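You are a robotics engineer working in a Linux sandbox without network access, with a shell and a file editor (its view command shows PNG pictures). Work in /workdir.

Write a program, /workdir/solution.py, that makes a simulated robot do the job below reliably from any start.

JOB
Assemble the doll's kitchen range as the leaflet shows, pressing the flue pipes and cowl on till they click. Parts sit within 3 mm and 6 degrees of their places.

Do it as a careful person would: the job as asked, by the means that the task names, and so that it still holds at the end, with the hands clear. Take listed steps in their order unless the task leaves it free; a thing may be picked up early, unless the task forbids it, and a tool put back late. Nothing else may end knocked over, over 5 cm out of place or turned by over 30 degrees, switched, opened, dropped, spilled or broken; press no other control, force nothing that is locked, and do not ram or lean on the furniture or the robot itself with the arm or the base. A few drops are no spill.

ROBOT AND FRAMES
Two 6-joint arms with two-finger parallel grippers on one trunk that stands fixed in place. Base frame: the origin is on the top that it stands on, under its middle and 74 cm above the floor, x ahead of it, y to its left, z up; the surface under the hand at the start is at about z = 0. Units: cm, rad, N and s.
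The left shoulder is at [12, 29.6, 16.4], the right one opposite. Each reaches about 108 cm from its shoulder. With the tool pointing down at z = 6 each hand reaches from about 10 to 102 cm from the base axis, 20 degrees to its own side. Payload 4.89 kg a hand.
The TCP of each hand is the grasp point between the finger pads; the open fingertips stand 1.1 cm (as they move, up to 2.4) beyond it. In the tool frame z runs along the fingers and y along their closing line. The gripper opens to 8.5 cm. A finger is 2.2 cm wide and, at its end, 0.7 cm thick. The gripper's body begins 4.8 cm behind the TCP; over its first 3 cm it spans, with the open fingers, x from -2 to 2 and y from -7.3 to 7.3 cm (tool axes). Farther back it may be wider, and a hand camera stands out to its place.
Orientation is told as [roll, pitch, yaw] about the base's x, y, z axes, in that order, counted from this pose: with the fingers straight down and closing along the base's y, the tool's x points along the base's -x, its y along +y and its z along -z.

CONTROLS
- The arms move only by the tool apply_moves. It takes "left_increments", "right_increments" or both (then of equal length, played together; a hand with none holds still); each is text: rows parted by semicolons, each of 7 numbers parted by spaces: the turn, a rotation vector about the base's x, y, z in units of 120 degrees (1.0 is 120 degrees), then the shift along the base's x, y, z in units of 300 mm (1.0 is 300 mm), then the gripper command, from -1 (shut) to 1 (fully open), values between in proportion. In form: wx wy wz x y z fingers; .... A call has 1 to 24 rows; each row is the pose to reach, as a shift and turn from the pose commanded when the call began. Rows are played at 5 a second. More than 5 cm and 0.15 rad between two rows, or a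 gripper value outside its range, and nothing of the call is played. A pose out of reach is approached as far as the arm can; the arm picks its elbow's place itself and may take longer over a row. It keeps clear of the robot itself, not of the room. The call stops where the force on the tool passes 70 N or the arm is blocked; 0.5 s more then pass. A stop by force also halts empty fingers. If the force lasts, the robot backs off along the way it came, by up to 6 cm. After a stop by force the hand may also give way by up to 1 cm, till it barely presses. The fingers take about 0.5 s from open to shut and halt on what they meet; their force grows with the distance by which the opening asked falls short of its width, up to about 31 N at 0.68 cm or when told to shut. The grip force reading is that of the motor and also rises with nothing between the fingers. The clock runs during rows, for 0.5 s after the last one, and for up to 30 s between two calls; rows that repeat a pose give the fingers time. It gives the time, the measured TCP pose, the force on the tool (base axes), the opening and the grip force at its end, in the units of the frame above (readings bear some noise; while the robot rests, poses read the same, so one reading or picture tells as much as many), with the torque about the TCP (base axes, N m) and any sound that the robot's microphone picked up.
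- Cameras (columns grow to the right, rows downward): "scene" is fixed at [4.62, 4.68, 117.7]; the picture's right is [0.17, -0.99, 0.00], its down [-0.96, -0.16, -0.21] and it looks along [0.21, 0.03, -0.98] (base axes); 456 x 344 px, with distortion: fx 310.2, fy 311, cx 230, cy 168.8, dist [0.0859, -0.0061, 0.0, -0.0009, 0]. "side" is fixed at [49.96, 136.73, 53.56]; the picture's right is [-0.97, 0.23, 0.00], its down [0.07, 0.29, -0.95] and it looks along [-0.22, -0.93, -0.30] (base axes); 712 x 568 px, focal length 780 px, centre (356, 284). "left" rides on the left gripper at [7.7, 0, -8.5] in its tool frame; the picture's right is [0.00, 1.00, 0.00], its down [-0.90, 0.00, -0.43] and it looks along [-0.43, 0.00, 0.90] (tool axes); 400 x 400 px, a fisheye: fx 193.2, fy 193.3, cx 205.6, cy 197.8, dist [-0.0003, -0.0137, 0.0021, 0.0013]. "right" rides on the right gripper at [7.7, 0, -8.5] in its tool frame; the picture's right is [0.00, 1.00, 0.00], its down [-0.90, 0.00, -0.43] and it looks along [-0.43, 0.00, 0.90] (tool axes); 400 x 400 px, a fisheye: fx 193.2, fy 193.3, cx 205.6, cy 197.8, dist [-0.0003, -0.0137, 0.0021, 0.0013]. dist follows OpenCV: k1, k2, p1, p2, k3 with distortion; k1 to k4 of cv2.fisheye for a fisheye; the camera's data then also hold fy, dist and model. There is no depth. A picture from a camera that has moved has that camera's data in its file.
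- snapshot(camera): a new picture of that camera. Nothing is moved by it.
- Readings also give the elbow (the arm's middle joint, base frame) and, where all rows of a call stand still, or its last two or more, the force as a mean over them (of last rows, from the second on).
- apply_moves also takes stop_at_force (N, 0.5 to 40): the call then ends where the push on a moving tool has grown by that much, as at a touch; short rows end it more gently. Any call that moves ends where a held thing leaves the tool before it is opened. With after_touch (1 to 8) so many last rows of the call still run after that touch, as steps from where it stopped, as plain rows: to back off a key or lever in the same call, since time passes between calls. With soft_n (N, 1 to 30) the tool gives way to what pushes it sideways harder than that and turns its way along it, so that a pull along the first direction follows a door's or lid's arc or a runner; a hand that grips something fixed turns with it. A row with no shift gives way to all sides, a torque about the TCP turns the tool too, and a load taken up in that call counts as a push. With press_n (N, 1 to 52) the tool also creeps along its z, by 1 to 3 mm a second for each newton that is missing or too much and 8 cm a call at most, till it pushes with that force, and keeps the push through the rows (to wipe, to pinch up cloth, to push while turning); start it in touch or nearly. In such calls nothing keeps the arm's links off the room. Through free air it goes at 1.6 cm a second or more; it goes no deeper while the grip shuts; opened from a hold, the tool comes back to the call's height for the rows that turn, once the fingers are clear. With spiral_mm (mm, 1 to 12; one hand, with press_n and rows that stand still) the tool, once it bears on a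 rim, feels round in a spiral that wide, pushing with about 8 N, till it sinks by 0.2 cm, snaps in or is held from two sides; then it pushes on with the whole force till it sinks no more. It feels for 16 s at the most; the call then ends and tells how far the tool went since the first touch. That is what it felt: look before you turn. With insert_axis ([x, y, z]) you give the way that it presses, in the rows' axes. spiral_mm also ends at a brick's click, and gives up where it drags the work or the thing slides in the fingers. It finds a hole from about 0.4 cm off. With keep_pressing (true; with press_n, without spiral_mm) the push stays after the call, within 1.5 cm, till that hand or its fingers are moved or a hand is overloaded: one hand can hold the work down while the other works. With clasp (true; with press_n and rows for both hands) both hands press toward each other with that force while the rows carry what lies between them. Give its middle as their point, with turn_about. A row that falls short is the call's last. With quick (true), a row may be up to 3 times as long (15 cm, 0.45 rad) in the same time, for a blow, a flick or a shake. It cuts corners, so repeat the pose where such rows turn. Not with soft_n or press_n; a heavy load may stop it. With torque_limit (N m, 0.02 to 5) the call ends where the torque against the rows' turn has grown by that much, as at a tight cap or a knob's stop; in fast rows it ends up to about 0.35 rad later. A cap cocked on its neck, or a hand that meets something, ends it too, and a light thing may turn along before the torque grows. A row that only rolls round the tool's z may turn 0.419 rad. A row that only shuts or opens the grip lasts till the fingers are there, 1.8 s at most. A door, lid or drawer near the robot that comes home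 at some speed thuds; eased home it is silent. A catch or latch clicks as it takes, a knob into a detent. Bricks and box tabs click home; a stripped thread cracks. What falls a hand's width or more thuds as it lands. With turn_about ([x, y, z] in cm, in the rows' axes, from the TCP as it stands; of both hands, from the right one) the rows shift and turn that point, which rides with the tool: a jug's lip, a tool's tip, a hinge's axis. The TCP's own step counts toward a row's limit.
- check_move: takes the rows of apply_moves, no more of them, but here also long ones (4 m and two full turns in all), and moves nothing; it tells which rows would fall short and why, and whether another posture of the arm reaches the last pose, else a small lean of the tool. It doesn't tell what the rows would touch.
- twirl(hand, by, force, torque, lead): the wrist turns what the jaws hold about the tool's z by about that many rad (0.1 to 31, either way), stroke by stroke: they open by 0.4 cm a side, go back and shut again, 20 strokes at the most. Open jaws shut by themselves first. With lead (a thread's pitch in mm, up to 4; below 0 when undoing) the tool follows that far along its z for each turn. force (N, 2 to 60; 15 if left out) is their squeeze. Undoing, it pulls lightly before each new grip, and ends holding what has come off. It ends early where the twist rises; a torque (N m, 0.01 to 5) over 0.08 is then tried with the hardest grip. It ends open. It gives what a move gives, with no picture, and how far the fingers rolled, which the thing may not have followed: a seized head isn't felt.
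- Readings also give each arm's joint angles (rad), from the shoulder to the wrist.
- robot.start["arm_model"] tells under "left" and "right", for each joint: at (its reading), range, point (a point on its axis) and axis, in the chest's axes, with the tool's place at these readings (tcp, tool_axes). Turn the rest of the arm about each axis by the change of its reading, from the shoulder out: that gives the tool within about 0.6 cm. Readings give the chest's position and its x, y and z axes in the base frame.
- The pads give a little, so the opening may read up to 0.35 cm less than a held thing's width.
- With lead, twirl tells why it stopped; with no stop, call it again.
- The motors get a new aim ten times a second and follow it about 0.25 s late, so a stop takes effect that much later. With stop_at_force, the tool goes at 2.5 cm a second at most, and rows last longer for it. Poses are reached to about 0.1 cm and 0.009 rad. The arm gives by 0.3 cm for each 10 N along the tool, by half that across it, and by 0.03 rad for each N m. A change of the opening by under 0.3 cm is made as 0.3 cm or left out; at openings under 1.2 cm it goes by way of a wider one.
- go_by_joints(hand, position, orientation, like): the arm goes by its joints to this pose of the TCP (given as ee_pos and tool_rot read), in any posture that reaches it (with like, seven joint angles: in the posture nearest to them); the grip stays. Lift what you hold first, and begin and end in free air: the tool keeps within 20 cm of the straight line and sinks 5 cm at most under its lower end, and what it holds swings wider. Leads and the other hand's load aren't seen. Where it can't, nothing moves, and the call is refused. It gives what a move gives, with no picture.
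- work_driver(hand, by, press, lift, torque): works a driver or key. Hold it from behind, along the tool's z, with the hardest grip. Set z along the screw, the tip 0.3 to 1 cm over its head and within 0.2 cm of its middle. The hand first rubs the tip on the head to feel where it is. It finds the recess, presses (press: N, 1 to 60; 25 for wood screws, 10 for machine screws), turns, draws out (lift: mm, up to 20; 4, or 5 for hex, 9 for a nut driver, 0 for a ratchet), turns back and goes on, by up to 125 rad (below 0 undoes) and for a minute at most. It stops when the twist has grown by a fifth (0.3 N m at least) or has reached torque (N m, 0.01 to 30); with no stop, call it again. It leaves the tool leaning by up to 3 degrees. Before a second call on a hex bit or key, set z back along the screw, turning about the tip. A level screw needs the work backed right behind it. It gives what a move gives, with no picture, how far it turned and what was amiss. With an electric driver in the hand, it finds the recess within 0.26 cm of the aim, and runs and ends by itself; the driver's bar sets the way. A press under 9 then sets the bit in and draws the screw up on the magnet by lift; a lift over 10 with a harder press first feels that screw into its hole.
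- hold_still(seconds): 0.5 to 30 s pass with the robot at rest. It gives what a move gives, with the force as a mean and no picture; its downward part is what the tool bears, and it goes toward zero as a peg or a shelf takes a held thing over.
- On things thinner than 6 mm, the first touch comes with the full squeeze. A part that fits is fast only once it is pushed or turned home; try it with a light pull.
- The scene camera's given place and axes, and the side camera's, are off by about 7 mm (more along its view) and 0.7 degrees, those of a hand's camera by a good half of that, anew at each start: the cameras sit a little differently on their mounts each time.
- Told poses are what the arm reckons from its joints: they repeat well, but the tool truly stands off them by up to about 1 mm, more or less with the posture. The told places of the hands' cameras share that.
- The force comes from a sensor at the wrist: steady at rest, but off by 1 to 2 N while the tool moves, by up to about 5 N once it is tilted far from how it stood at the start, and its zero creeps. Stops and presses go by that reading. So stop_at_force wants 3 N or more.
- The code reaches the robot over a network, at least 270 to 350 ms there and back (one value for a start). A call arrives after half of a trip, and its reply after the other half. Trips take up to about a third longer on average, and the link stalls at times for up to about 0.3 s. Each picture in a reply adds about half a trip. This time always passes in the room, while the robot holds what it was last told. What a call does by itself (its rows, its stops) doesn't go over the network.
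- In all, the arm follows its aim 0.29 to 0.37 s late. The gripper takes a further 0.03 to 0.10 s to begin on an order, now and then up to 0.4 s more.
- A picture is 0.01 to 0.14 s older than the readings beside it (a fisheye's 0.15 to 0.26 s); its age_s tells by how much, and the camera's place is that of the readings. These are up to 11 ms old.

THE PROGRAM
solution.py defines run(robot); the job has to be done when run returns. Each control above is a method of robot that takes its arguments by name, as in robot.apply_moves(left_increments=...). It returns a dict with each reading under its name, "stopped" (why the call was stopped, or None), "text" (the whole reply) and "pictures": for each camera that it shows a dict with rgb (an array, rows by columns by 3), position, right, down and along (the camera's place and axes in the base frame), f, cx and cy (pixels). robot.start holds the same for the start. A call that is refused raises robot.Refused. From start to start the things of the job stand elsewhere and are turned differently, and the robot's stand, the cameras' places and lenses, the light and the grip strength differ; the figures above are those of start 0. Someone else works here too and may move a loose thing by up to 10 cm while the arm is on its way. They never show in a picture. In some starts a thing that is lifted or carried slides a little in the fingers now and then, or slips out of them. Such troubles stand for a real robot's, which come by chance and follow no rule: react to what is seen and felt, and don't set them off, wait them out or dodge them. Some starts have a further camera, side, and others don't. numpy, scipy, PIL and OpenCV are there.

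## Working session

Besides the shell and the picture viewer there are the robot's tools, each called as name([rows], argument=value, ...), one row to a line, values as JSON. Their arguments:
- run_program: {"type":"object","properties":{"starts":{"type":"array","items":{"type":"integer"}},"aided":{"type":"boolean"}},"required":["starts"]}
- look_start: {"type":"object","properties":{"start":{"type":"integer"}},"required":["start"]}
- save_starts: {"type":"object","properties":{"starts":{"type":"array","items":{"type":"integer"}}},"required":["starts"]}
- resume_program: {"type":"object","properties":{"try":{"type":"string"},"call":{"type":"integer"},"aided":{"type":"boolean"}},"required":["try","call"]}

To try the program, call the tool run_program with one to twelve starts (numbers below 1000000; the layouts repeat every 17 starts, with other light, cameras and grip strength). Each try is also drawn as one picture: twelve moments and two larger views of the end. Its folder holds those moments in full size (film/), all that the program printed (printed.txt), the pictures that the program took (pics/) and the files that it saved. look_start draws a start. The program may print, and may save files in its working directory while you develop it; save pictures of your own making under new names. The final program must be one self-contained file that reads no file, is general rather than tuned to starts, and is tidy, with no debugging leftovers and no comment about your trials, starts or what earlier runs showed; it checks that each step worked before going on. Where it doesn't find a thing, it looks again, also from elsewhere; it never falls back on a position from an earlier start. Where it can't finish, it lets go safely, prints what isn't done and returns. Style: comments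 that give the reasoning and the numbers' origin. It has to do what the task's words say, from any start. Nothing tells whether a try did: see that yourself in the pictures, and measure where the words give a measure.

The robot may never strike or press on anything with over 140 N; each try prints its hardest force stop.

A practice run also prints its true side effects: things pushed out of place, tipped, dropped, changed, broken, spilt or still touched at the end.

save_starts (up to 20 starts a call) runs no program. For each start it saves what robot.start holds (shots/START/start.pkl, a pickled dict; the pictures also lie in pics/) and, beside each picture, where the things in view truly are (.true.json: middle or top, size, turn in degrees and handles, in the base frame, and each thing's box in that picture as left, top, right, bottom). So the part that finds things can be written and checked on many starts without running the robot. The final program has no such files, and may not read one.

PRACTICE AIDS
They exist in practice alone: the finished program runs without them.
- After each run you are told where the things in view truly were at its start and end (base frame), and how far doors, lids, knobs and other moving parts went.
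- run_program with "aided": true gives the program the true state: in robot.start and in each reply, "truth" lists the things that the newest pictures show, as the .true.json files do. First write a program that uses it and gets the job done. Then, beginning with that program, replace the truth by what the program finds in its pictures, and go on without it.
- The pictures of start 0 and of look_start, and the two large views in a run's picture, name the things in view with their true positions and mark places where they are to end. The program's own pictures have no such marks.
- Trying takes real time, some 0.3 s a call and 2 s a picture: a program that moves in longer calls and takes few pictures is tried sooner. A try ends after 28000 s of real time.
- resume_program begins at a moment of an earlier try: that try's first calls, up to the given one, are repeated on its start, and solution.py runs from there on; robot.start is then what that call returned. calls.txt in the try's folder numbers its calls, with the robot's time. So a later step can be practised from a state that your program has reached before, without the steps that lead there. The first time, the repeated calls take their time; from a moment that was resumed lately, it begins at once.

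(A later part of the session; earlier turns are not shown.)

```bash
cd /workdir; cat src/80_job.py
```

```text
# --------------------------------------------------------------------------
# The job.
# --------------------------------------------------------------------------

# Views from 25 cm show about 20 cm of the table clearly; these cover it between the arms' feet and the leaflet.
CELLS = {"left": ((42, 40), (42, 20), (26, 20), (26, 40), (16, 54), (6, 24), (10, 2)),
         "right": ((42, 0), (42, -20), (42, -40), (26, -40), (26, -20), (6, -22), (26, 0))}
# Until they are found, the range, the leaflet and a door in a holder may be anywhere in these.
UNKNOWN = [(Shape([Box((14, 42), (-60, 75), (0, 10), "paper"),
                   Box((0, 20), (-60, 75), (0, 34), "paper", pose([49, 0, 0], about(Y, 36)))], step=20), np.eye(4))]
TALL_HOLDERS = [Shape([Box(*zip(holder.low, holder.high + 4.6 * Z), "cream")], step=1) for holder in HOLDERS]
LIKELY = 0.33  # the merit of a part that is seen from near by; other things stay under it


def difference(part, a, b):
    """Distance and angle between two poses of a part, but for the turns that make no difference to it."""
    distance = np.linalg.norm(apply(a, part.shape.centre) - apply(b, part.shape.centre))
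    if part.order == ROUND:
        return distance, angle(a[:3, 2], b[:3, 2])
    return distance, min(gap(a @ spin, b)[1] for spin in part.turns)


class Job:
    def __init__(self, robot):
        self.world, self.parts = World(), kit()
        self.arms = [Arm(robot, "left"), Arm(robot, "right")]  # the one that is out comes first
        self.arms[0].other, self.arms[1].other = self.arms[::-1]
        self.surveyed = False

    # ---- Getting about

    def obstacles(self):
        if self.world.range is None:
            return self.world.things() + UNKNOWN
        return self.world.things() + [(shape, self.world.range) for shape in TALL_HOLDERS if not self.surveyed]

    def travel(self, arm, target):
        rows = find_way(arm, target, self.obstacles())
        if rows is None:
            raise Trouble(f"no free way was found for the {arm.name} arm")
        arm.play(rows)

    def use(self, arm):
        """One arm works at a time, and the other waits out of its way."""
        if gap(arm.other.aim, arm.other.parked)[0] > 1:
            self.travel(arm.other, arm.other.parked)
        self.arms = [arm, arm.other]

    def look(self, arms, point, distance, toward=Z):
        """A picture of a point by the first arm that can take one, as a list."""
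        for arm in arms:
            for tool in itertools.islice(viewpoints(arm, np.array(point, float), distance, unit(toward), self.obstacles()), 4):
                rows = find_way(arm, tool, self.obstacles())
                if rows:
                    self.use(arm)
                    arm.play(rows)
                    return [Picture(arm)]
        return []

    def widen(self, arm):
        """Open jaws hide the least of a picture."""
        if arm.opening < WIDE and is_clear(self.obstacles(), hand_shape(8.5), arm.aim, 0.5):
            arm.set_jaws(WIDE)

    # ---- Finding things

    def scan(self, arm):
        return [picture for x, y in CELLS[arm.name] for picture in self.look([arm], (x, y, 1), 25)]

    def calibrate(self, arm):
        """The cameras sit up to 1 cm off their told places. Five views of the range show by how much."""
        world = self.world
        pictures = [picture for toward in ((0, 0, 1), (-0.7, 0.2, 1), (0, 0.8, 1), (0.7, -0.2, 1), (0, -0.8, 1))
                    for picture in self.look([arm], apply(world.range, 7 * Z), 16, toward)]
        world.range, found = fit(RANGE, world.range, leeway((1, 1, 0.05), (0.1, 0.1, 2)), pictures, [],
                                 (12, 10, 8, 6, 5, 4, 3, 2, 2), arm)
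        note("calibrated", arm.name, found, len(pictures), world.range[:3, 3])
        if found < 0.45:
            raise Trouble("the range's edges were not made out")

    def get_bearings(self):
        left, right = sorted(self.arms, key=lambda arm: arm.name)
        self.use(left)
        pictures = self.scan(left)
        self.world.range = find_range(pictures, self.world)
        if self.world.range is None:
            raise Trouble("the range was not found")
        self.calibrate(left)
        self.calibrate(right)
        identify(self.parts, pictures + self.scan(right), self.world)
        self.surveyed = True

    def make_out(self, part, pictures):
        """The merit and pose of a part, if it is about where it is thought to be."""
        world, guess = self.world, self.world.loose[part]
        if world.holder_of(part, guess):
            return in_holder(part, guess, pictures, world, -0.2)
        score, at = recognise(part, apply(guess, part.shape.centre), pictures, world)
        if score < LIKELY and not is_clear([(RANGE, world.range)], part.shape, guess, 0.2):
            at, score = fit(part.plain.shape, guess, leeway(0.15, 3), pictures, world.things(part.shape))
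            score -= 0.15  # edges alone agree more easily than edges and paints
        return (score, None) if at is None else (score, spun(part, at, pictures))

    def search(self, part, point):
        """Looks about a point, then over the whole table, for a part that isn't where it was."""
        world = self.world
        world.loose.pop(part, None)
        if point is not None:
            identify([part], self.look(self.arms, point, 24) + self.look(self.arms, point, 24, (0.5, 0.3, 1)), world)
        note("search near", part.name, part in world.loose)
        if part not in world.loose:
            pictures = [picture for arm in list(self.arms) for picture in self.scan(arm)]
            world.loose = {p: at for p, at in world.loose.items() if world.holder_of(p, at)}
            identify([p for p in self.parts if p not in world.fitted and p not in world.loose], pictures, world)
        if part not in world.loose:
            raise Trouble(f"the {part.name} was not found")

    def inspect(self, part):
        """Looks at a part from near by until two results agree. Tells whether it is there."""
        world, pictures = self.world, []
        for bearing in (20, 140, 260):
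            before = world.loose[part]
            pictures += self.look(self.arms, apply(before, part.shape.centre), 17, about(Z, bearing) @ about(Y, 25) @ Z)
            score, at = self.make_out(part, pictures)
            note("inspect", part.name, score, at is not None and difference(part, at, before))
            if score < LIKELY:
                return False
            world.loose[part] = at
            distance, degrees = difference(part, at, before)
            if distance < 0.5 and degrees < 10 and len(pictures) > bool(part.wires):
                break
        return True

    def refit_range(self, pictures, load=()):
        """The board can slide, and the arm's error changes with its posture."""
        world = self.world
        things = [(part.shape, world.range @ at) for part, at in world.fitted.items()] + list(load)
        at, found = fit(RANGE, world.range, leeway((0.12, 0.12, 0.04), (0.1, 0.1, 0.4)), pictures, things)
        if found < 0.55:
            wide = fit(RANGE, world.range, leeway((1, 1, 0.04), (0.1, 0.1, 3)), pictures, things, (14, 10, 8, 6, 4, 3, 2, 2))
            at, found = wide if wide[1] > found + 0.1 else (at, found)
        note("range", found, twist(world.range, at, RANGE.centre))
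        if found > 0.35:
            world.range = at

    def locate(self, host, picture, load):
        """The range's frame as the thing that takes a part gives it: a holder, a fitted part or the
        range itself. Seen in one picture with the held part, the arm's own error drops out."""
        world = self.world
        if host not in HOLDERS:
            self.refit_range([picture], load)
        if host is None:
            return world.range
        if host in HOLDERS:
            shape, guess, seat, known = host, world.range, np.eye(4), leeway((0.2, 0.2, 0.03), (0.1, 0.1, 0.4))
        else:
            shape, guess, seat = host.plain.shape, world.range @ world.fitted[host], pose(host.seat)
            known = leeway((0.07, 0.07, 0.02), (0.1, 0.1, 0.4))
        at, found = fit(shape, guess, known, [picture], world.things(shape, getattr(host, "shape", None)) + load)
        note("host", found, twist(guess, at, shape.centre))
        return (at if found > 0.4 else guess) @ inverse(seat)

    def measure_load(self, move):
        """The pads fix a part across their faces; along them it may have slid or swung. One picture
        hardly shows a shift along the view, so that is believed only where the part fits much better."""
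        arm, pinch = move.arm, move.grasp.pinch
        if arm.width < max(0.12, pinch.width - 0.6):
            raise Trouble("the part has slipped out")
        picture, (part, held) = Picture(arm), arm.load
        shape, guess, axes = part.plain.shape, arm.tool @ held, arm.tool[:3, :3]
        pivot, down = apply(guess, pinch.point), -way_back(arm.tool)
        lever = pivot - apply(guess, shape.centre)
        at, found = fit(shape, guess, leeway((0.04, 0.02, 0.04), (0.3, 1, 0.3), axes, lever), [picture], [], (3, 2, 2))
        falling = leeway((0.06, 0.02, 0.4), (0.3, 6, 0.3), np.column_stack([cross(axes[:, 1], down), axes[:, 1], down]), lever)
        slides = [(0, 0)] + list(itertools.product((0.3, 0.7, 1.1), (-24, -12, 0, 12, 24)) if found < 0.5 else ())
        slid, better = max((fit(shape, shifted(turned(guess, about(axes[:, 1], degrees), pivot), drop * down), falling,
                                [picture], [], (6, 4, 3, 2, 2)) for drop, degrees in slides), key=lambda result: result[1])
        note("load", found, twist(guess, at, shape.centre), better, twist(guess, slid, shape.centre), "SLID" * (better > found + 0.12))
        arm.load = part, inverse(arm.tool) @ (slid if better > found + 0.12 else at)
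        return picture

    # ---- Handling parts

    def take(self, move):
        arm, grasp, world = move.arm, move.grasp, self.world
        part, pinch, start = grasp.part, grasp.pinch, world.range @ move.start
        back = way_back(start @ grasp.tool)
        hover = shifted(start @ grasp.tool, HOVER * back)
        self.use(arm)
        if not is_clear(self.obstacles(), hand_shape(8.5), hover, 1.0):
            arm.set_jaws(pinch.width + pinch.room)
        self.travel(arm, hover)
        picture, shape = Picture(arm), part.plain.shape
        at, found = fit(shape, start, leeway((0.15, 0.15, 0.04), (0.7, 0.7, 3)), [picture], world.things(part.shape))
        score = merit(part, at, found, [picture], world)
        note("hover", found, score, twist(start, at, shape.centre))
        if found < 0.3 or score < 0.2 and found < 0.5:
            raise Trouble(f"the {part.name} is no longer there")
        world.loose[part], tool = at, at @ grasp.tool
        arm.opening = pinch.width + pinch.room
        arm.line(shifted(tool, 3.4 * back))
        arm.home_in(shifted(tool, 2.8 * back), -0.6 * back)
        touched = arm.feel(-back, 2.8, 5)
        note("down", touched, twist(tool, arm.tool, np.zeros(3)), arm.force)
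        if (arm.tool[:3, 3] - tool[:3, 3]) @ back > 0.25:
            raise Trouble(f"the fingers met something on their way to the {part.name}")
        if touched:
            arm.line(shifted(arm.aim, 0.08 * back))
        arm.set_jaws(0)
        note("shut", arm.width, pinch.width, arm.force)
        if not -0.4 < arm.width - pinch.width < 0.35 or arm.width < 0.12:
            raise Trouble(f"the {part.name} was not gripped")
        # Shutting has centred the part and turned its faces to the pads.
        slip = twist(np.eye(4), inverse(arm.tool) @ tool, np.zeros(3)) * (1, 0, 1, 0, 1, 0)
        arm.load = part, twisted(np.eye(4), slip, np.zeros(3)) @ inverse(grasp.tool)
        move.start = inverse(world.range) @ world.loose.pop(part)
        arm.line(shifted(arm.aim, HOVER * Z), 0.8)
        self.measure_load(move)

    def let_go(self, move):
        arm = move.arm
        arm.set_jaws(move.grasp.opening())
        arm.load = None
        arm.line(shifted(arm.aim, 1.5 * way_back(arm.aim)), 0.3)
        arm.line(shifted(arm.aim, (HOVER - 1.5) * way_back(arm.aim)))

    def ease_in(self, move, place, host, way, travel, plays, is_in):
        """Brings the held part to a pose in the range's frame, along a straight way. Where it meets
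        a rim, it is drawn back and tried a little to the side. Tells how far it stays from the pose."""
        arm, part, world = move.arm, move.grasp.part, self.world
        out, level = world.range[:3, :3] @ way, not way[2]
        sideways = world.range[:3, :3] @ np.column_stack([Z if level else X, Y])
        before = (travel + (0.6 if level else 1.5)) * out
        self.travel(arm, shifted(world.range @ place @ inverse(arm.load[1]), before + 0.1 * Z))
        for offset in probes(plays):
            picture = self.measure_load(move)
            frame = self.locate(host, picture, [(part.plain.shape, arm.tool @ arm.load[1])])
            # A part that slides in level is carried in the middle of its headroom.
            goal = shifted(frame @ place @ inverse(arm.load[1]), sideways @ offset + 0.11 * Z * level)
            arm.home_in(shifted(goal, (travel + 0.2) * out), -0.4 * out)
            entry = twist(shifted(goal, (travel + 0.2) * out), arm.tool, np.zeros(3))
            touched = arm.feel(-out, travel + 0.2 + (0 if level else 0.1), 3.5, (0.7, 0.6))
            left = (arm.tool[:3, 3] - goal[:3, 3]) @ out
            note("probe", offset, touched, left, entry, twist(goal, arm.tool, np.zeros(3)), arm.force, arm.width)
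            if is_in(left):
                return left
            arm.line(shifted(arm.aim, before - left * out), 0.6)
        raise Trouble(f"the {part.name} did not go in")

    def set_down(self, move, place):
        arm, part, world = move.arm, move.grasp.part, self.world
        holder = world.holder_of(part, world.range @ place)
        if holder:
            self.ease_in(move, place, holder, Z, SLOT_DEPTH, (0.06, 1), lambda left: left < 0.6)
        else:
            self.travel(arm, shifted(world.range @ place @ inverse(arm.load[1]), HOVER * Z))
            self.measure_load(move)
            arm.line(shifted(world.range @ place @ inverse(arm.load[1]), 1.0 * Z))
            touched = arm.feel(-Z, 1.15, 3, (0, 1))
            note("set down", touched, twist(world.range @ place, arm.tool @ arm.load[1], part.shape.centre))
        world.loose[part] = world.range @ place
        self.let_go(move)
        self.widen(arm)

    def insert(self, move):
        part, pinch = move.grasp.part, move.grasp.pinch
        host, travel = next((p for p in self.parts if p.name == part.host), None), part.travel - pinch.short

        def is_in(left):
            """A pipe stops at its catch. A door or the pan is guided after 1.2 cm, and can be pushed from there."""
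            return left < (0.7 if part.clicks else 0.2) or part.push and travel - left > 1.2

        left = self.ease_in(move, move.end, host, np.array(part.out), travel, (part.play, part.play), is_in)
        clicked = part.clicks and self.press(move.arm)
        self.world.fitted[part] = pose(part.seat)
        self.let_go(move)
        if not clicked if part.clicks else part.push and left + pinch.short > 0.15:
            self.push_home(part)

    def press(self, arm):
        """Pushes down till it clicks; the arm gives 0.3 cm for each 10 N."""
        start, rest = arm.tool, arm.force
        for _ in range(8):
            arm.line(shifted(arm.aim, -0.25 * Z), 0.125)
            note("press", arm.tool[2, 3] - start[2, 3], arm.force - rest, sound(arm), arm.width)
            if "click" in arm.text or arm.force[2] - rest[2] > 33:
                break
        clicked = "click" in arm.text
        arm.line(arm.tool)
        return clicked

    def push_home(self, part):
        """Pushes a part the rest of its way with the shut fingertips."""
        world = self.world
        out, lead = world.range[:3, :3] @ part.out, part.travel - 0.8 if not part.clicks else 1.0
        tips = np.add(part.seat, part.push) + self.offset(part)
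        for arm, roll in itertools.product(self.arms, (0, 180, 90, 270, 45, 135, 225, 315)[:8 if part.out[2] else 2]):
            tool = world.range @ pose(tips + finger_tip(0) * Z, about(Z, roll) @ DOWN)
            start = shifted(tool, lead * out)
            if all(can_stand(arm, end, 0, self.obstacles()) for end in (tool, start)) and is_clear(self.obstacles(), hand_shape(0.0), start, 0.3):
                break
        else:
            raise Trouble(f"the {part.name} can't be reached")
        self.use(arm)
        arm.set_jaws(0)
        world.fitted[part] = shifted(pose(part.seat), (lead - 0.5) * np.array(part.out))
        self.travel(arm, start)
        world.fitted[part] = pose(part.seat)
        touched = arm.feel(-out, lead + 0.3, 4, (0, 1.0))
        note("push", touched, (arm.tool[:3, 3] - tool[:3, 3]) @ out, arm.force)
        if part.clicks:
            self.press(arm)
        arm.line(shifted(arm.aim, 1.0 * out))
        arm.line(shifted(arm.aim, 3 * Z))

    def offset(self, part):
        """How far a part's host sits from its own seat."""
        host = next((p for p in self.world.fitted if p.name == part.host), None)
        return np.zeros(3) if host is None else apply(self.world.fitted[host], np.subtract(part.seat, host.seat)) - part.seat

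    def check(self, part):
        """Where a part sits in the range, by two looks."""
        world, shape = self.world, part.plain.shape
        self.widen(self.arms[0])
        point = apply(world.range, np.add(part.seat, part.shape.centre))
        pictures = [p for toward in ((-0.8, 0.4, 1), (-0.25, -0.4, 1)) for p in self.look(self.arms, point, 15, world.range[:3, :3] @ toward)]
        self.refit_range(pictures)
        seat, things = world.range @ pose(part.seat + self.offset(part)), world.things(part.shape)
        at, found = fit(shape, seat, leeway((0.12, 0.12, 0.03), (0.2, 0.2, 2)), pictures, things)
        free, better = fit(shape, seat, leeway(0.3, 6), pictures, things, (6, 4, 3, 2, 2))
        note("check", part.name, found, twist(seat, at, shape.centre), better, twist(seat, spun(part, free, pictures), shape.centre))
        if found > 0.4:
            world.fitted[part] = inverse(world.range) @ at

    def recover(self, part, move):
        """Puts a part that is still held back where it was taken, or else clears the hand."""
        arm, world = self.arms[0], self.world
        if arm.load and arm.width > 0.12:
            self.set_down(move, move.start)
            return
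        if arm.load:
            world.loose[part] = world.laid(part.shape, np.eye(3), apply(arm.tool @ arm.load[1], part.shape.centre))
        arm.load = None
        arm.set_jaws(min(WIDE, max(1.3, arm.width + GAPE)) if arm.opening == 0 else arm.opening)
        arm.line(shifted(arm.aim, HOVER * way_back(arm.aim)))
        self.widen(arm)

    def fit_part(self, part):
        world, shunned, move = self.world, [], None
        for _ in range(8):
            try:
                if part not in world.loose:
                    self.search(part, None)
                if not self.inspect(part):
                    self.search(part, apply(world.loose[part], part.shape.centre))
                    continue
                move = plan_move(part, world, self.arms, shunned)
                note("move", part.name, move.arm.name, move.final, move.grasp.pinch.point, move.grasp.cost,
                     angle((move.start @ move.grasp.tool)[:3, 2], -Z), angle((move.end @ move.grasp.tool)[:3, 2], -Z))
                shunned.append(move.grasp)
                self.take(move)
                if move.final:
                    self.insert(move)
                    self.check(part)
                    return True
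                self.set_down(move, move.end)
            except Trouble as trouble:
                note("trouble", str(trouble))
                if part in world.fitted:
                    return True
                self.recover(part, move)
        return False


def probes(plays):
    """Offsets to the side, the nearest first, so close that one of them finds an opening with this much play."""
    grid = np.array(list(itertools.product(range(-4, 5), repeat=2))) * plays * 1.3
    return sorted(grid[np.abs(grid).max(axis=1) < 0.42], key=lambda offset: np.hypot(offset[0], 1.1 * offset[1]))[:13]


def run(robot):
    job = Job(robot)
    job.get_bearings()
    for part in job.parts:
        if not job.fit_part(part):
            print(f"The {part.name} is not fitted.")
    job.use(job.arms[1])
```

```bash
cd /workdir; cat src/10_maths.py src/20_shapes.py src/30_models.py
```

```text
import itertools
from dataclasses import dataclass, replace
from functools import cached_property, lru_cache

import cv2
import numpy as np
from scipy import ndimage
from scipy.optimize import linear_sum_assignment
from scipy.spatial import ConvexHull
from scipy.spatial.transform import Rotation

# --------------------------------------------------------------------------
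# Rigid motions. Lengths are in cm, poses are 4 x 4 matrices.
# --------------------------------------------------------------------------

X, Y, Z = np.eye(3)
DOWN = np.diag([-1.0, 1.0, -1.0])  # tool axes at roll = pitch = yaw = 0


def unit(v):
    v = np.asarray(v, float)
    return v / np.maximum(np.linalg.norm(v, axis=-1, keepdims=True), 1e-12)


def cross(u, v):
    return np.array([u[1] * v[2] - u[2] * v[1], u[2] * v[0] - u[0] * v[2], u[0] * v[1] - u[1] * v[0]])


def turn(vector):
    """Rotation matrix of a rotation vector in rad."""
    return cv2.Rodrigues(np.asarray(vector, float))[0]


def about(axis, degrees):
    return turn(unit(axis) * np.radians(degrees))


def turn_vector(matrix):
    return Rotation.from_matrix(matrix[:3, :3]).as_rotvec()


def pose(position=(0, 0, 0), rotation=np.eye(3)):
    matrix = np.eye(4)
    matrix[:3, :3], matrix[:3, 3] = rotation, position
    return matrix


def inverse(a):
    return pose(-a[:3, :3].T @ a[:3, 3], a[:3, :3].T)


def apply(a, points):
    return np.asarray(points, float) @ a[:3, :3].T + a[:3, 3]


def shifted(a, shift):
    return pose(a[:3, 3] + shift, a[:3, :3])


def turned(a, rotation, centre):
    """Pose a, turned about a point that is given in the outer frame."""
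    return pose(centre + rotation @ (a[:3, 3] - centre), rotation @ a[:3, :3])


def gap(a, b):
    """Distance in cm and angle in degrees between two poses."""
    cosine = (np.trace(a[:3, :3].T @ b[:3, :3]) - 1) / 2
    return np.linalg.norm(a[:3, 3] - b[:3, 3]), np.degrees(np.arccos(np.clip(cosine, -1, 1)))


def between(a, b, share):
    rotation = turn(share * turn_vector(b[:3, :3] @ a[:3, :3].T)) @ a[:3, :3]
    return pose(a[:3, 3] + share * (b[:3, 3] - a[:3, 3]), rotation)


def twist(a, b, centre):
    """The shift of a point and the turn about it that take pose a to pose b."""
    return np.concatenate([apply(b, centre) - apply(a, centre), turn_vector(b[:3, :3] @ a[:3, :3].T)])


def twisted(a, change, centre):
    return shifted(turned(a, turn(change[3:]), apply(a, centre)), change[:3])


def angle(u, v):
    return np.degrees(np.arccos(np.clip(unit(u) @ unit(v), -1, 1)))


def swing(u, v):
    """The shortest rotation that takes direction u to direction v."""
    axis = cross(u, v)
    return about(axis if np.linalg.norm(axis) > 1e-9 else cross(u, [0.6, 0.8, 0.1]), angle(u, v))


# --------------------------------------------------------------------------
# Shapes: unions of boxes and cones, less holes. They give the edges that a
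# camera would see, the colour along each ray and the distance to a point.
# --------------------------------------------------------------------------

class Box:
    def __init__(self, xs, ys, zs, paint, at=np.eye(4)):
        corners = np.sort(np.array([xs, ys, zs], float), axis=1)
        self.at = at @ pose(corners.mean(axis=1))
        self.half = (corners[:, 1] - corners[:, 0]) / 2
        self.paint = paint

    def span(self, eye, rays):
        """Where the rays enter and leave the solid."""
        rays = np.where(np.abs(rays) < 1e-9, 1e-9, rays)
        middle, reach = -eye / rays, self.half / np.abs(rays)
        near, far = middle - reach, middle + reach
        return (np.maximum(np.maximum(near[:, 0], near[:, 1]), near[:, 2]),
                np.minimum(np.minimum(far[:, 0], far[:, 1]), far[:, 2]))

    def normals(self, points):
        return np.eye(3)[np.argmax(np.abs(points) - self.half, axis=1)] * np.sign(points)

    def distance(self, points):
        out = np.abs(points) - self.half
        return np.linalg.norm(np.maximum(out, 0), axis=-1) + np.minimum(out.max(axis=-1), 0)

    def creases(self, step):
        points, tangents = [], []
        for axis in range(3):
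            along = spread(self.half[axis], step)
            for signs in itertools.product((-1, 1), repeat=2):
                line = np.tile(np.insert(signs, axis, 0) * self.half, (len(along), 1))
                line[:, axis] = along
                points.append(line)
                tangents.append(np.tile(np.eye(3)[axis], (len(along), 1)))
        return np.vstack(points), np.vstack(tangents)

    def limbs(self, eye, step):
        return np.zeros((0, 3)), np.zeros((0, 3))


class Cone:
    def __init__(self, zs, radii, paint, at=np.eye(4)):
        self.at = at @ pose([0, 0, (zs[0] + zs[1]) / 2])
        self.radius = (radii[0] + radii[1]) / 2
        self.slope = (radii[1] - radii[0]) / (zs[1] - zs[0])
        self.half = np.array([max(radii), max(radii), abs(zs[1] - zs[0]) / 2])
        self.paint = paint

    def span(self, eye, rays):
        rise = np.where(np.abs(rays[:, 2]) < 1e-9, 1e-9, rays[:, 2])
        middle, reach = -eye[2] / rise, self.half[2] / np.abs(rise)
        radius, growth = self.radius + self.slope * eye[2], self.slope * rise
        a = rays[:, 0] ** 2 + rays[:, 1] ** 2 - growth ** 2 + 1e-12
        b = rays[:, :2] @ eye[:2] - radius * growth
        square = b ** 2 - a * (eye[:2] @ eye[:2] - radius ** 2)
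        root = np.sqrt(np.maximum(square, 0)) / np.abs(a)
        first, second = -b / a - root, -b / a + root
        # A ray that is steeper than the cone's side stays in it to one end.
        near = np.where(a > 0, first, np.where(growth > 0, second, -np.inf))
        far = np.where(a > 0, second, np.where(growth > 0, np.inf, first))
        far = np.where((square < 0) & (a > 0), -np.inf, far)
        return np.maximum(near, middle - reach), np.minimum(far, middle + reach)

    def outside(self, points):
        side = np.hypot(points[..., 0], points[..., 1]) - self.radius - self.slope * points[..., 2]
        return side / np.hypot(1, self.slope), np.abs(points[..., 2]) - self.half[2]

    def normals(self, points):
        side, end = self.outside(points)
        outward = unit(unit(points * [1, 1, 0]) - self.slope * Z)
        return np.where((side > end)[:, None], outward, np.sign(points[:, 2:]) * Z)

    def distance(self, points):
        side, end = self.outside(points)
        return np.hypot(np.maximum(side, 0), np.maximum(end, 0)) + np.minimum(np.maximum(side, end), 0)

    def creases(self, step):
        points, tangents = [], []
        for z in (-self.half[2], self.half[2]):
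            radius = self.radius + self.slope * z
            angles = spread(np.pi, step / max(radius, step))
            ring = np.column_stack([np.cos(angles), np.sin(angles), 0 * angles])
            points.append(radius * ring + z * Z)
            tangents.append(np.cross(Z, ring))
        return np.vstack(points), np.vstack(tangents)

    def limbs(self, eye, step):
        """The two lines along which the side turns away from the eye."""
        cosine = (self.radius + self.slope * eye[2]) / max(np.hypot(eye[0], eye[1]), 1e-9)
        z = spread(self.half[2], step / np.hypot(1, self.slope))[:, None]
        points, tangents = [], []
        for sign in (-1, 1):
            bearing = np.arctan2(eye[1], eye[0]) + sign * np.arccos(np.clip(cosine, -1, 1))
            outward = np.array([np.cos(bearing), np.sin(bearing), 0])
            points.append((self.radius + self.slope * z) * outward + z * Z)
            tangents.append(np.tile(unit(self.slope * outward + Z), (len(z), 1)))
        return np.vstack(points), np.vstack(tangents)


def spread(half, step):
    """Evenly spaced values in -half..half, about a step apart."""
    count = max(1, int(2 * half / step + 0.487))
    return ((np.arange(count) + 0.5) / count * 2 - 1) * half


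def lathe(profile, paint, at=np.eye(4)):
    """Cones through a list of (height, radius) about the z axis."""
    return [Cone((a[0], b[0]), (a[1], b[1]), paint, at)
            for a, b in zip(profile, profile[1:]) if b[0] != a[0]]


def wire(points, radius, paint):
    """Rods from point to point."""
    points = np.array(points, float)
    return [Cone((0, np.linalg.norm(b - a)), (radius, radius), paint, pose(a, swing(Z, b - a)))
            for a, b in zip(points, points[1:])]


class Shape:
    def __init__(self, solids, holes=(), step=0.16):
        self.solids, self.holes, self.step = list(solids), list(holes), step
        self.members = self.solids + self.holes
        self.into = [inverse(s.at) for s in self.members]
        self.paints = np.array([s.paint for s in self.members])
        creases = [s.creases(step) for s in self.members]
        self.points = np.vstack([apply(s.at, c[0]) for s, c in zip(self.members, creases)])
        self.tangents = np.vstack([c[1] @ s.at[:3, :3].T for s, c in zip(self.members, creases)])
        self.skin = self.points[np.abs(self.distance(self.points)) < 0.005]
        self.low, self.high = self.skin.min(axis=0), self.skin.max(axis=0)
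        self.centre = (self.low + self.high) / 2
        self.radius = np.linalg.norm(self.skin - self.centre, axis=1).max() + step

    def distance(self, points):
        each = [s.distance(apply(into, points)) for s, into in zip(self.members, self.into)]
        result = np.min(each[:len(self.solids)], axis=0)
        for hole in each[len(self.solids):]:
            result = np.maximum(result, -hole)
        return result

    def edges(self, eye):
        points, tangents = [self.points], [self.tangents]
        for solid, into in zip(self.members, self.into):
            if isinstance(solid, Cone):
                p, t = solid.limbs(apply(into, eye), self.step)
                points.append(apply(solid.at, p))
                tangents.append(t @ solid.at[:3, :3].T)
        return np.vstack(points), np.vstack(tangents)

    def cast(self, eye, rays):
        """Depth of the first hit along each unit ray, and the member hit."""
        spans = [s.span(apply(into, eye), rays @ s.at[:3, :3]) for s, into in zip(self.members, self.into)]
        count = len(self.solids)
        near, far = np.array([s[0] for s in spans[:count]]), np.array([s[1] for s in spans[:count]])
        member = np.repeat(np.arange(count)[:, None], len(rays), axis=1)
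        for index, (enter, leave) in enumerate(spans[count:], count):
            within = (near > enter) & (near < leave)
            near, member = np.where(within, leave, near), np.where(within, index, member)
        near = np.where((near < far) & (near > 0), near, np.inf)
        first, columns = np.argmin(near, axis=0), np.arange(len(rays))
        return near[first, columns], member[first, columns]

    def normals(self, points, member):
        result = np.zeros_like(points)
        for index in np.unique(member):
            solid, chosen = self.members[index], member == index
            sign = 1 if index < len(self.solids) else -1
            result[chosen] = sign * solid.normals(apply(self.into[index], points[chosen])) @ solid.at[:3, :3].T
        return result
# --------------------------------------------------------------------------
# The kit and the workplace, as measured in the hand cameras' pictures.
# The range's frame: origin under the middle of its body on the board's top,
# x to its back, y to the left (the fire box's side), z up.
# --------------------------------------------------------------------------

BOARD_TOP = 0.9
FLOOR, LEDGE, WALL_TOP, HOB_TOP = 2.8, 4.6, 8.4, 9.0  # heights in the range
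FIRE_Y, OVEN_Y, INSIDE_X, GROOVE_X = 3.7, -2.4, 0.24, -2.41  # middles in the range
HOLE_X, HOLE_Y, FLUE_X = -0.71, 4.1, 2.14  # places on the hob
FORWARD = about(Y, -90)  # takes z to the range's front


def range_shape():
    tall = (FLOOR, WALL_TOP)
    solids = [Box((-6.2, 4.3), (-9, 9), (0, 1.17), "slate"),
              Box((-2.8, 2.8), (-6.2, 6.2), (2.4, FLOOR), "green"),
              Box((-4.2, -2.8), (1.75, 5.7), (2.4, FLOOR), "green"),  # apron
              Box((-2.8, -2.02), (1.5, 5.9), (4.35, LEDGE), "green"),  # sill
              Box((2.5, 2.8), (-6.2, 6.2), tall, "green")]
    solids += [Box((-2.8, 2.8), ys, tall, "green") for ys in ((-6.2, -5.9), (1.1, 1.5), (5.9, 6.2))]
    for ys in ((-5.9, -5.5), (0.7, 1.1), (1.5, 1.9), (5.5, 5.9)):  # lips of the grooves
        solids += [Box(xs, ys, tall, "green") for xs in ((-2.8, -2.62), (-2.2, -2.02))]
    solids += [Box((-2.02, 2.5), ys, (FLOOR, LEDGE), "black") for ys in ((1.5, 1.9), (5.5, 5.9))]
    rim = pose([INSIDE_X, OVEN_Y, FLOOR])
    for s in (-1, 1):
        solids += [Box((1.25 * s, 1.65 * s), (-2.57, 2.57), (0, 0.3), "black", rim),
                   Box((-1.25, 1.25), (2.17 * s, 2.57 * s), (0, 0.3), "black", rim)]
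    return Shape(solids, step=0.2)


RANGE = range_shape()
BOARD = Shape([Box((-7.7, 24.3), (-39, 39), (-BOARD_TOP, 0), "board")], step=1.0)
# Two slotted holders and two pegs are fixed on the board.
SLOT_DEPTH = 1.2


def holder(x, y, width, length, slot):
    """Four walls round a slot that is 0.42 wide."""
    return Shape([Box(xs, ys, (0, SLOT_DEPTH), "wood", pose([x, y, 0], about(Z, a))) for a in (0, 180)
                  for xs, ys in (((0.21, width / 2), (-length / 2, length / 2)), ((-0.21, 0.21), (slot / 2, length / 2)))])


HOLDERS = {holder(4.8, 23, 1.7, 5.6, 4.4): 4.4, holder(12.3, 25, 1.86, 8.05, 7): 7}  # with their slots' lengths
FIXTURES = [*HOLDERS, *(Shape([Cone((0, 0.85), (0.42, 0.42), "wood", pose([4.8, y, 0]))]) for y in (-22.5, -29.5))]
# The leaflet leans back by 36 degrees behind the board; this is the room it may take.
LEAFLET = Shape([Box((0, 20), (-32, 27), (0, 34), "paper", pose([24.3, 0, -BOARD_TOP], about(Y, 36)))], step=4)
# In the base frame: the walls, the shelf over the table's back, and the feet of the mast and the arms.
ROOM = Shape([Box((72, 90), (-80, 100), (0, 120), "wall"), Box((-60, 90), (-80, -61.5), (0, 120), "wall"),
              Box((45, 90), (-80, 100), (68, 120), "wall")], step=20)
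MAST = Shape([Cone((0, 4.8), (5.3, 5.3), "robot"), Cone((4.8, 9), (4.6, 3.4), "robot"),
              Box((-7, 7), (-2.8, 2.8), (8.5, 12), "robot")], step=0.5)
FEET = [Shape([Cone((0, 3), (8.3, 8.3), "robot", pose([6, y, 0]))], step=0.5) for y in (-42, 42)]


# Where a pinch's middle may lie on the pad, from its end and from its middle line, and what that costs.
BITES = ((0.8, 0, 0), (0.55, 0, 0.3), (0.55, 0.5, 0.6), (0.55, -0.5, 0.6), (0.3, 0, 1), (0.35, 0.75, 1.3), (0.35, -0.75, 1.3))


@dataclass
class Pinch:
    """Two opposite faces that the pads can take: their middle, the closing
    line and the width. Round or sloping faces let the pads climb off."""
    point: tuple
    axis: np.ndarray
    width: float
    room: float = 1.0  # how much wider the jaws open on their way to it
    cost: float = 0.0
    short: float = 0.0  # the fingers are in the way for so much of the way in


@dataclass(eq=False)
class Part:
    name: str
    shape: Shape
    seat: tuple  # where the middle of its underside ends, in the range
    order: int  # in how many turns about its z it looks the same
    pinches: list
    travel: float  # the straight way in, from where it first comes close
    play: float  # how far it may be off to the side on that way
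    wires: list = ()  # thin handles on a round body; only they tell how it is turned
    out: tuple = (0, 0, 1)  # the way in, reversed
    tipped: tuple = (0, 0)  # degrees and height at which it is let go, where no finger fits behind it
    clicks: bool = False
    push: tuple = None  # where the shut fingertips are when they push it home
    host: str = None  # the part that it is centred on, if not the range

    def __post_init__(self):
        self.turns = [pose(rotation=about(Z, 360 * i / self.order)) for i in range(self.order)]
        self.plain = replace(self, order=ROUND, wires=()) if self.wires else self
        if self.wires:
            self.shape = Shape(self.shape.solids + self.wires, self.shape.holes)

    def let_go(self, pinch):
        """The pose in the range at which the fingers leave it."""
        degrees, height = self.tipped
        at = turned(np.eye(4), about(Y, -degrees), self.shape.low * X)
        return shifted(at, np.add(self.seat, height * Z + pinch.short * np.array(self.out)))


ROUND = 24


def knob(at, scale):
    profile = [(0, 0.16), (0.43, 0.16), (0.43, 0.4), (0.9, 0.4), (1.03, 0.24)]
    return lathe(np.array(profile) * scale, "brass", pose(at, FORWARD))


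def door(name, width, height, knob_y, seat):
    shape = Shape([Box((-0.15, 0.15), (-width / 2, width / 2), (0, height), "cream"),
                   *knob((-0.15, knob_y, height / 2), (1, 1))])
    pinches = [Pinch((-0.8, knob_y, height / 2), Y, 0.8, 1.2, 1.0, height - 1.3),  # face up: by its knob
               Pinch((0, 0.6 - width / 2, height / 2), Z, height),  # face down: by its ends, where the knob props it up
               Pinch((0, 1.7 - width / 2, height / 2), Z, height, 0.7, 1.0),
               Pinch((0, 0, height - 0.3), X, 0.3, 1.4),  # upright: by its faces
               Pinch((0, -0.9, height - 0.4), X, 0.3, 1.4, 0.3, 0.5),  # on its side: by its faces, nearer to the upper corner
               Pinch((0, 0.45 - width / 2, height - 0.45), X, 0.3, 1.4, 1.5, 1.5)]
    return Part(name, shape, seat, 1, pinches, height, 0.06, push=(0, 0, height))


def pipe(name, length, paint, height):
    profile = [(0, 0.82), (0.72, 0.82), (0.72, 0.75), (length - 0.3, 0.75), (length - 0.3, 0.81), (length, 0.81)]
    shape = Shape(lathe(profile, paint) + pin(pose([0, 0, length])), [Cone((-0.003, 1), (0.52, 0.52), paint)])
    pinches = [Pinch((0, 0, z), Y, 1.5, 1.0, abs(z - 0.6 * length) / 3) for z in np.arange(length - 0.9, 0.8, -0.9)]
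    return Part(name, shape, (FLUE_X, 0, height), ROUND, pinches, 1.0, 0.15,
                clicks=True, push=(0, 0, length + 0.96), host="hob")


def pin(at):
    return lathe([(0, 0.48), (0.72, 0.48), (0.96, 0.31)], "silver", at)


def kit():
    bars = [Box((c - 0.2, c + 0.2), (-1.8, 1.8), (0, 0.3), "black", pose(rotation=about(Z, a)))
            for c in (-0.96, 0, 0.96) for a in (0, 90)]
    walls = [Box((1.8, 2.1), (-2.1, 2.1), (0, 1.3), "black", pose(rotation=about(Z, a))) for a in range(0, 360, 90)]
    tin = [Box((-1, 1), (-1.5, 1.5), (1.37, 1.92), "loaf"), Box((-0.64, 0.64), (-1.87, 1.87), (1.37, 1.92), "loaf"),
           Box((-1.15, 1.15), (-2.07, 2.07), (0, 1.37), "silver")]
    pan = Shape([Box((0.3, 4.8), (-1.26, 1.26), (0, 0.3), "black"), Box((-0.23, 0), (-1.72, 1.72), (0, 1.78), "cream"),
                 *(Box(xs, (-1.26, 1.26), (0, 1.3), "black") for xs in ((0, 0.3), (4.8, 5.1))),
                 *(Box((0, 5.1), (1.26 * s, 1.55 * s), (0, 1.3), "black") for s in (-1, 1)),
                 *knob((-0.23, 0, 0.87), (1.32, 1.17))])
    hob = Shape([Box((-2.9, 2.9), (-6.6, 6.6), (0.47, 1.07), "black"), *pin(pose([FLUE_X, 0, 1.07])),
                 *(Box((-1.88, 2.4), (5.5 * s, 5.78 * s), (0, 0.47), "black") for s in (-1, 1))],
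                [Cone((0.467, 1.073), (1.3, 1.3), "black", pose([HOLE_X, HOLE_Y * s, 0])) for s in (-1, 0, 1)])
    cowl = Shape(lathe([(0, 0.81), (1.2, 0.81), (1.2, 1.15), (1.38, 1.15), (2.08, 0.18)], "black"),
                 [Cone((-0.003, 1), (0.52, 0.52), "black")])
    pot = Shape(lathe([(0, 1.1), (0.4, 1.1), (0.4, 1.4), (0.6, 1.55), (2.6, 1.55)], "copper"),
                [Cone((0.7, 2.603), (1.35, 1.35), "lining")])
    handle = np.array([(-0.39, 1.55, 2.19), (-0.39, 1.88, 2.19), (0.39, 1.88, 2.19), (0.39, 1.55, 2.19)])
    cover = lathe([(0, 1.08), (0.4, 1.08), (0.4, 1.55), (0.62, 1.55), (0.72, 0.37), (1.23, 0.37),
                   (1.23, 0.6), (2.0, 0.6), (2.15, 0.42)], "silver")
    lid = (lathe([(0, 1.2), (0.5, 1.2), (0.5, 1.55), (0.7, 1.55), (1.08, 0.3)], "copper")
           + lathe([(1.08, 0.3), (1.28, 0.3), (1.28, 0.49), (1.9, 0.49)], "black"))
    kettle = lathe([(0, 1.05), (0.35, 1.05), (0.35, 1.35), (0.85, 1.57), (1.73, 1.57), (2.33, 1.29), (2.75, 0.2)], "blue")
    spout = wire([(0, -1.55, 1.4), (0, -2.02, 1.82), (0, -2.19, 2.43)], 0.17, "blue")
    bow = wire([(0, 1.1 * np.cos(a), 2.4 + 1.51 * np.sin(a)) for a in np.linspace(0, np.pi, 7)], 0.14, "black")
    return [  # in the leaflet's order; within a step, the oven door and the pot go first, to have room for the fingers
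        Part("grate", Shape(bars + walls), (INSIDE_X, FIRE_Y, LEDGE), 4,
             [Pinch((-1.95, 0, 1.0), X, 0.3, 1.0), Pinch((0, 0, 0.65), X, 4.2, 1.0, 2.0)], 3.8, 0.1),
        Part("loaf tin", Shape(tin), (INSIDE_X, OVEN_Y, FLOOR), 2,
             [Pinch((0, 0, 1.15), X, 2.3), Pinch((0, 0, 0.9), Y, 4.14, 1.0, 1.0)], 6.0, 0.1, tipped=(20, 0.03)),
        Part("coal", Shape(lathe([(0, 1.62), (0.92, 1.62), (1.36, 1.3), (1.7, 0.72)], "coal")),
             (INSIDE_X, FIRE_Y, LEDGE + 0.3), ROUND, [Pinch((0, 0, 0.8), X, 3.2)], 3.0, 0.2, tipped=(25, 0.9)),
        Part("ash pan", pan, (-2.8, FIRE_Y, FLOOR), 1,
             [Pinch((-0.12, 0, 1.2), Y, 3.44, short=1.9), Pinch((-1.2, 0, 0.87), Y, 0.93, 1.2, 1.0, short=0.8),
              Pinch((3.8, 0, 0.95), Y, 3.1, 0.8, 0.5), *(Pinch((2.5, y, 1.0), Y, 0.3, 1.0, 1.0) for y in (-1.4, 1.4))],
             5.1, 0.2, out=(-1, 0, 0), push=(-2.7, 0, 0.45)),
        door("oven door", 6.85, 5.58, -2.35, (GROOVE_X, OVEN_Y, FLOOR)),
        door("fire door", 4.26, 3.78, -1.2, (GROOVE_X, FIRE_Y, LEDGE)),
        Part("hob", hob, (0, 0, WALL_TOP - 0.47), 1, [Pinch((0, 0, 0.85), X, 5.8)], 0.5, 0.1),
        pipe("long pipe", 5.2, "black", HOB_TOP),
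        pipe("brass pipe", 2.76, "brass", HOB_TOP + 5.2),
        Part("cowl", cowl, (FLUE_X, 0, HOB_TOP + 7.96), ROUND, [Pinch((0, 0, 1.28), Y, 2.3)], 1.0, 0.15,
             clicks=True, push=(0, 0, 2.08), host="hob"),
        Part("pot", pot, (HOLE_X, 0, HOB_TOP - 0.4), 2,
             [Pinch((0, 0, 1.9), Y, 3.1, 1.5), *(Pinch((0, 0, 1.6), about(Z, a) @ X, 3.1, 1.0, 1.0) for a in (-25, 0, 25))], 0.5, 0.15,
             wire(handle, 0.06, "brass") + wire(handle * [1, -1, 1], 0.06, "brass"), host="hob"),
        Part("cover", Shape(cover), (HOLE_X, HOLE_Y, HOB_TOP - 0.4), ROUND, [Pinch((0, 0, 1.65), Y, 1.2)], 0.5, 0.15, host="hob"),
        Part("kettle", Shape(kettle), (HOLE_X, -HOLE_Y, HOB_TOP - 0.4), 1,
             [Pinch((0, 0, 1.4), X, 3.15), *(Pinch((0, 0, 1.4), about(Z, a) @ X, 3.15, 1.0, 0.3) for a in (-30, 30))],
             0.5, 0.15, spout + bow, host="hob"),
        Part("lid", Shape(lid), (HOLE_X, 0, HOB_TOP + 1.7), ROUND, [Pinch((0, 0, 1.62), Y, 0.98)], 0.5, 0.12, host="pot"),
    ]
```

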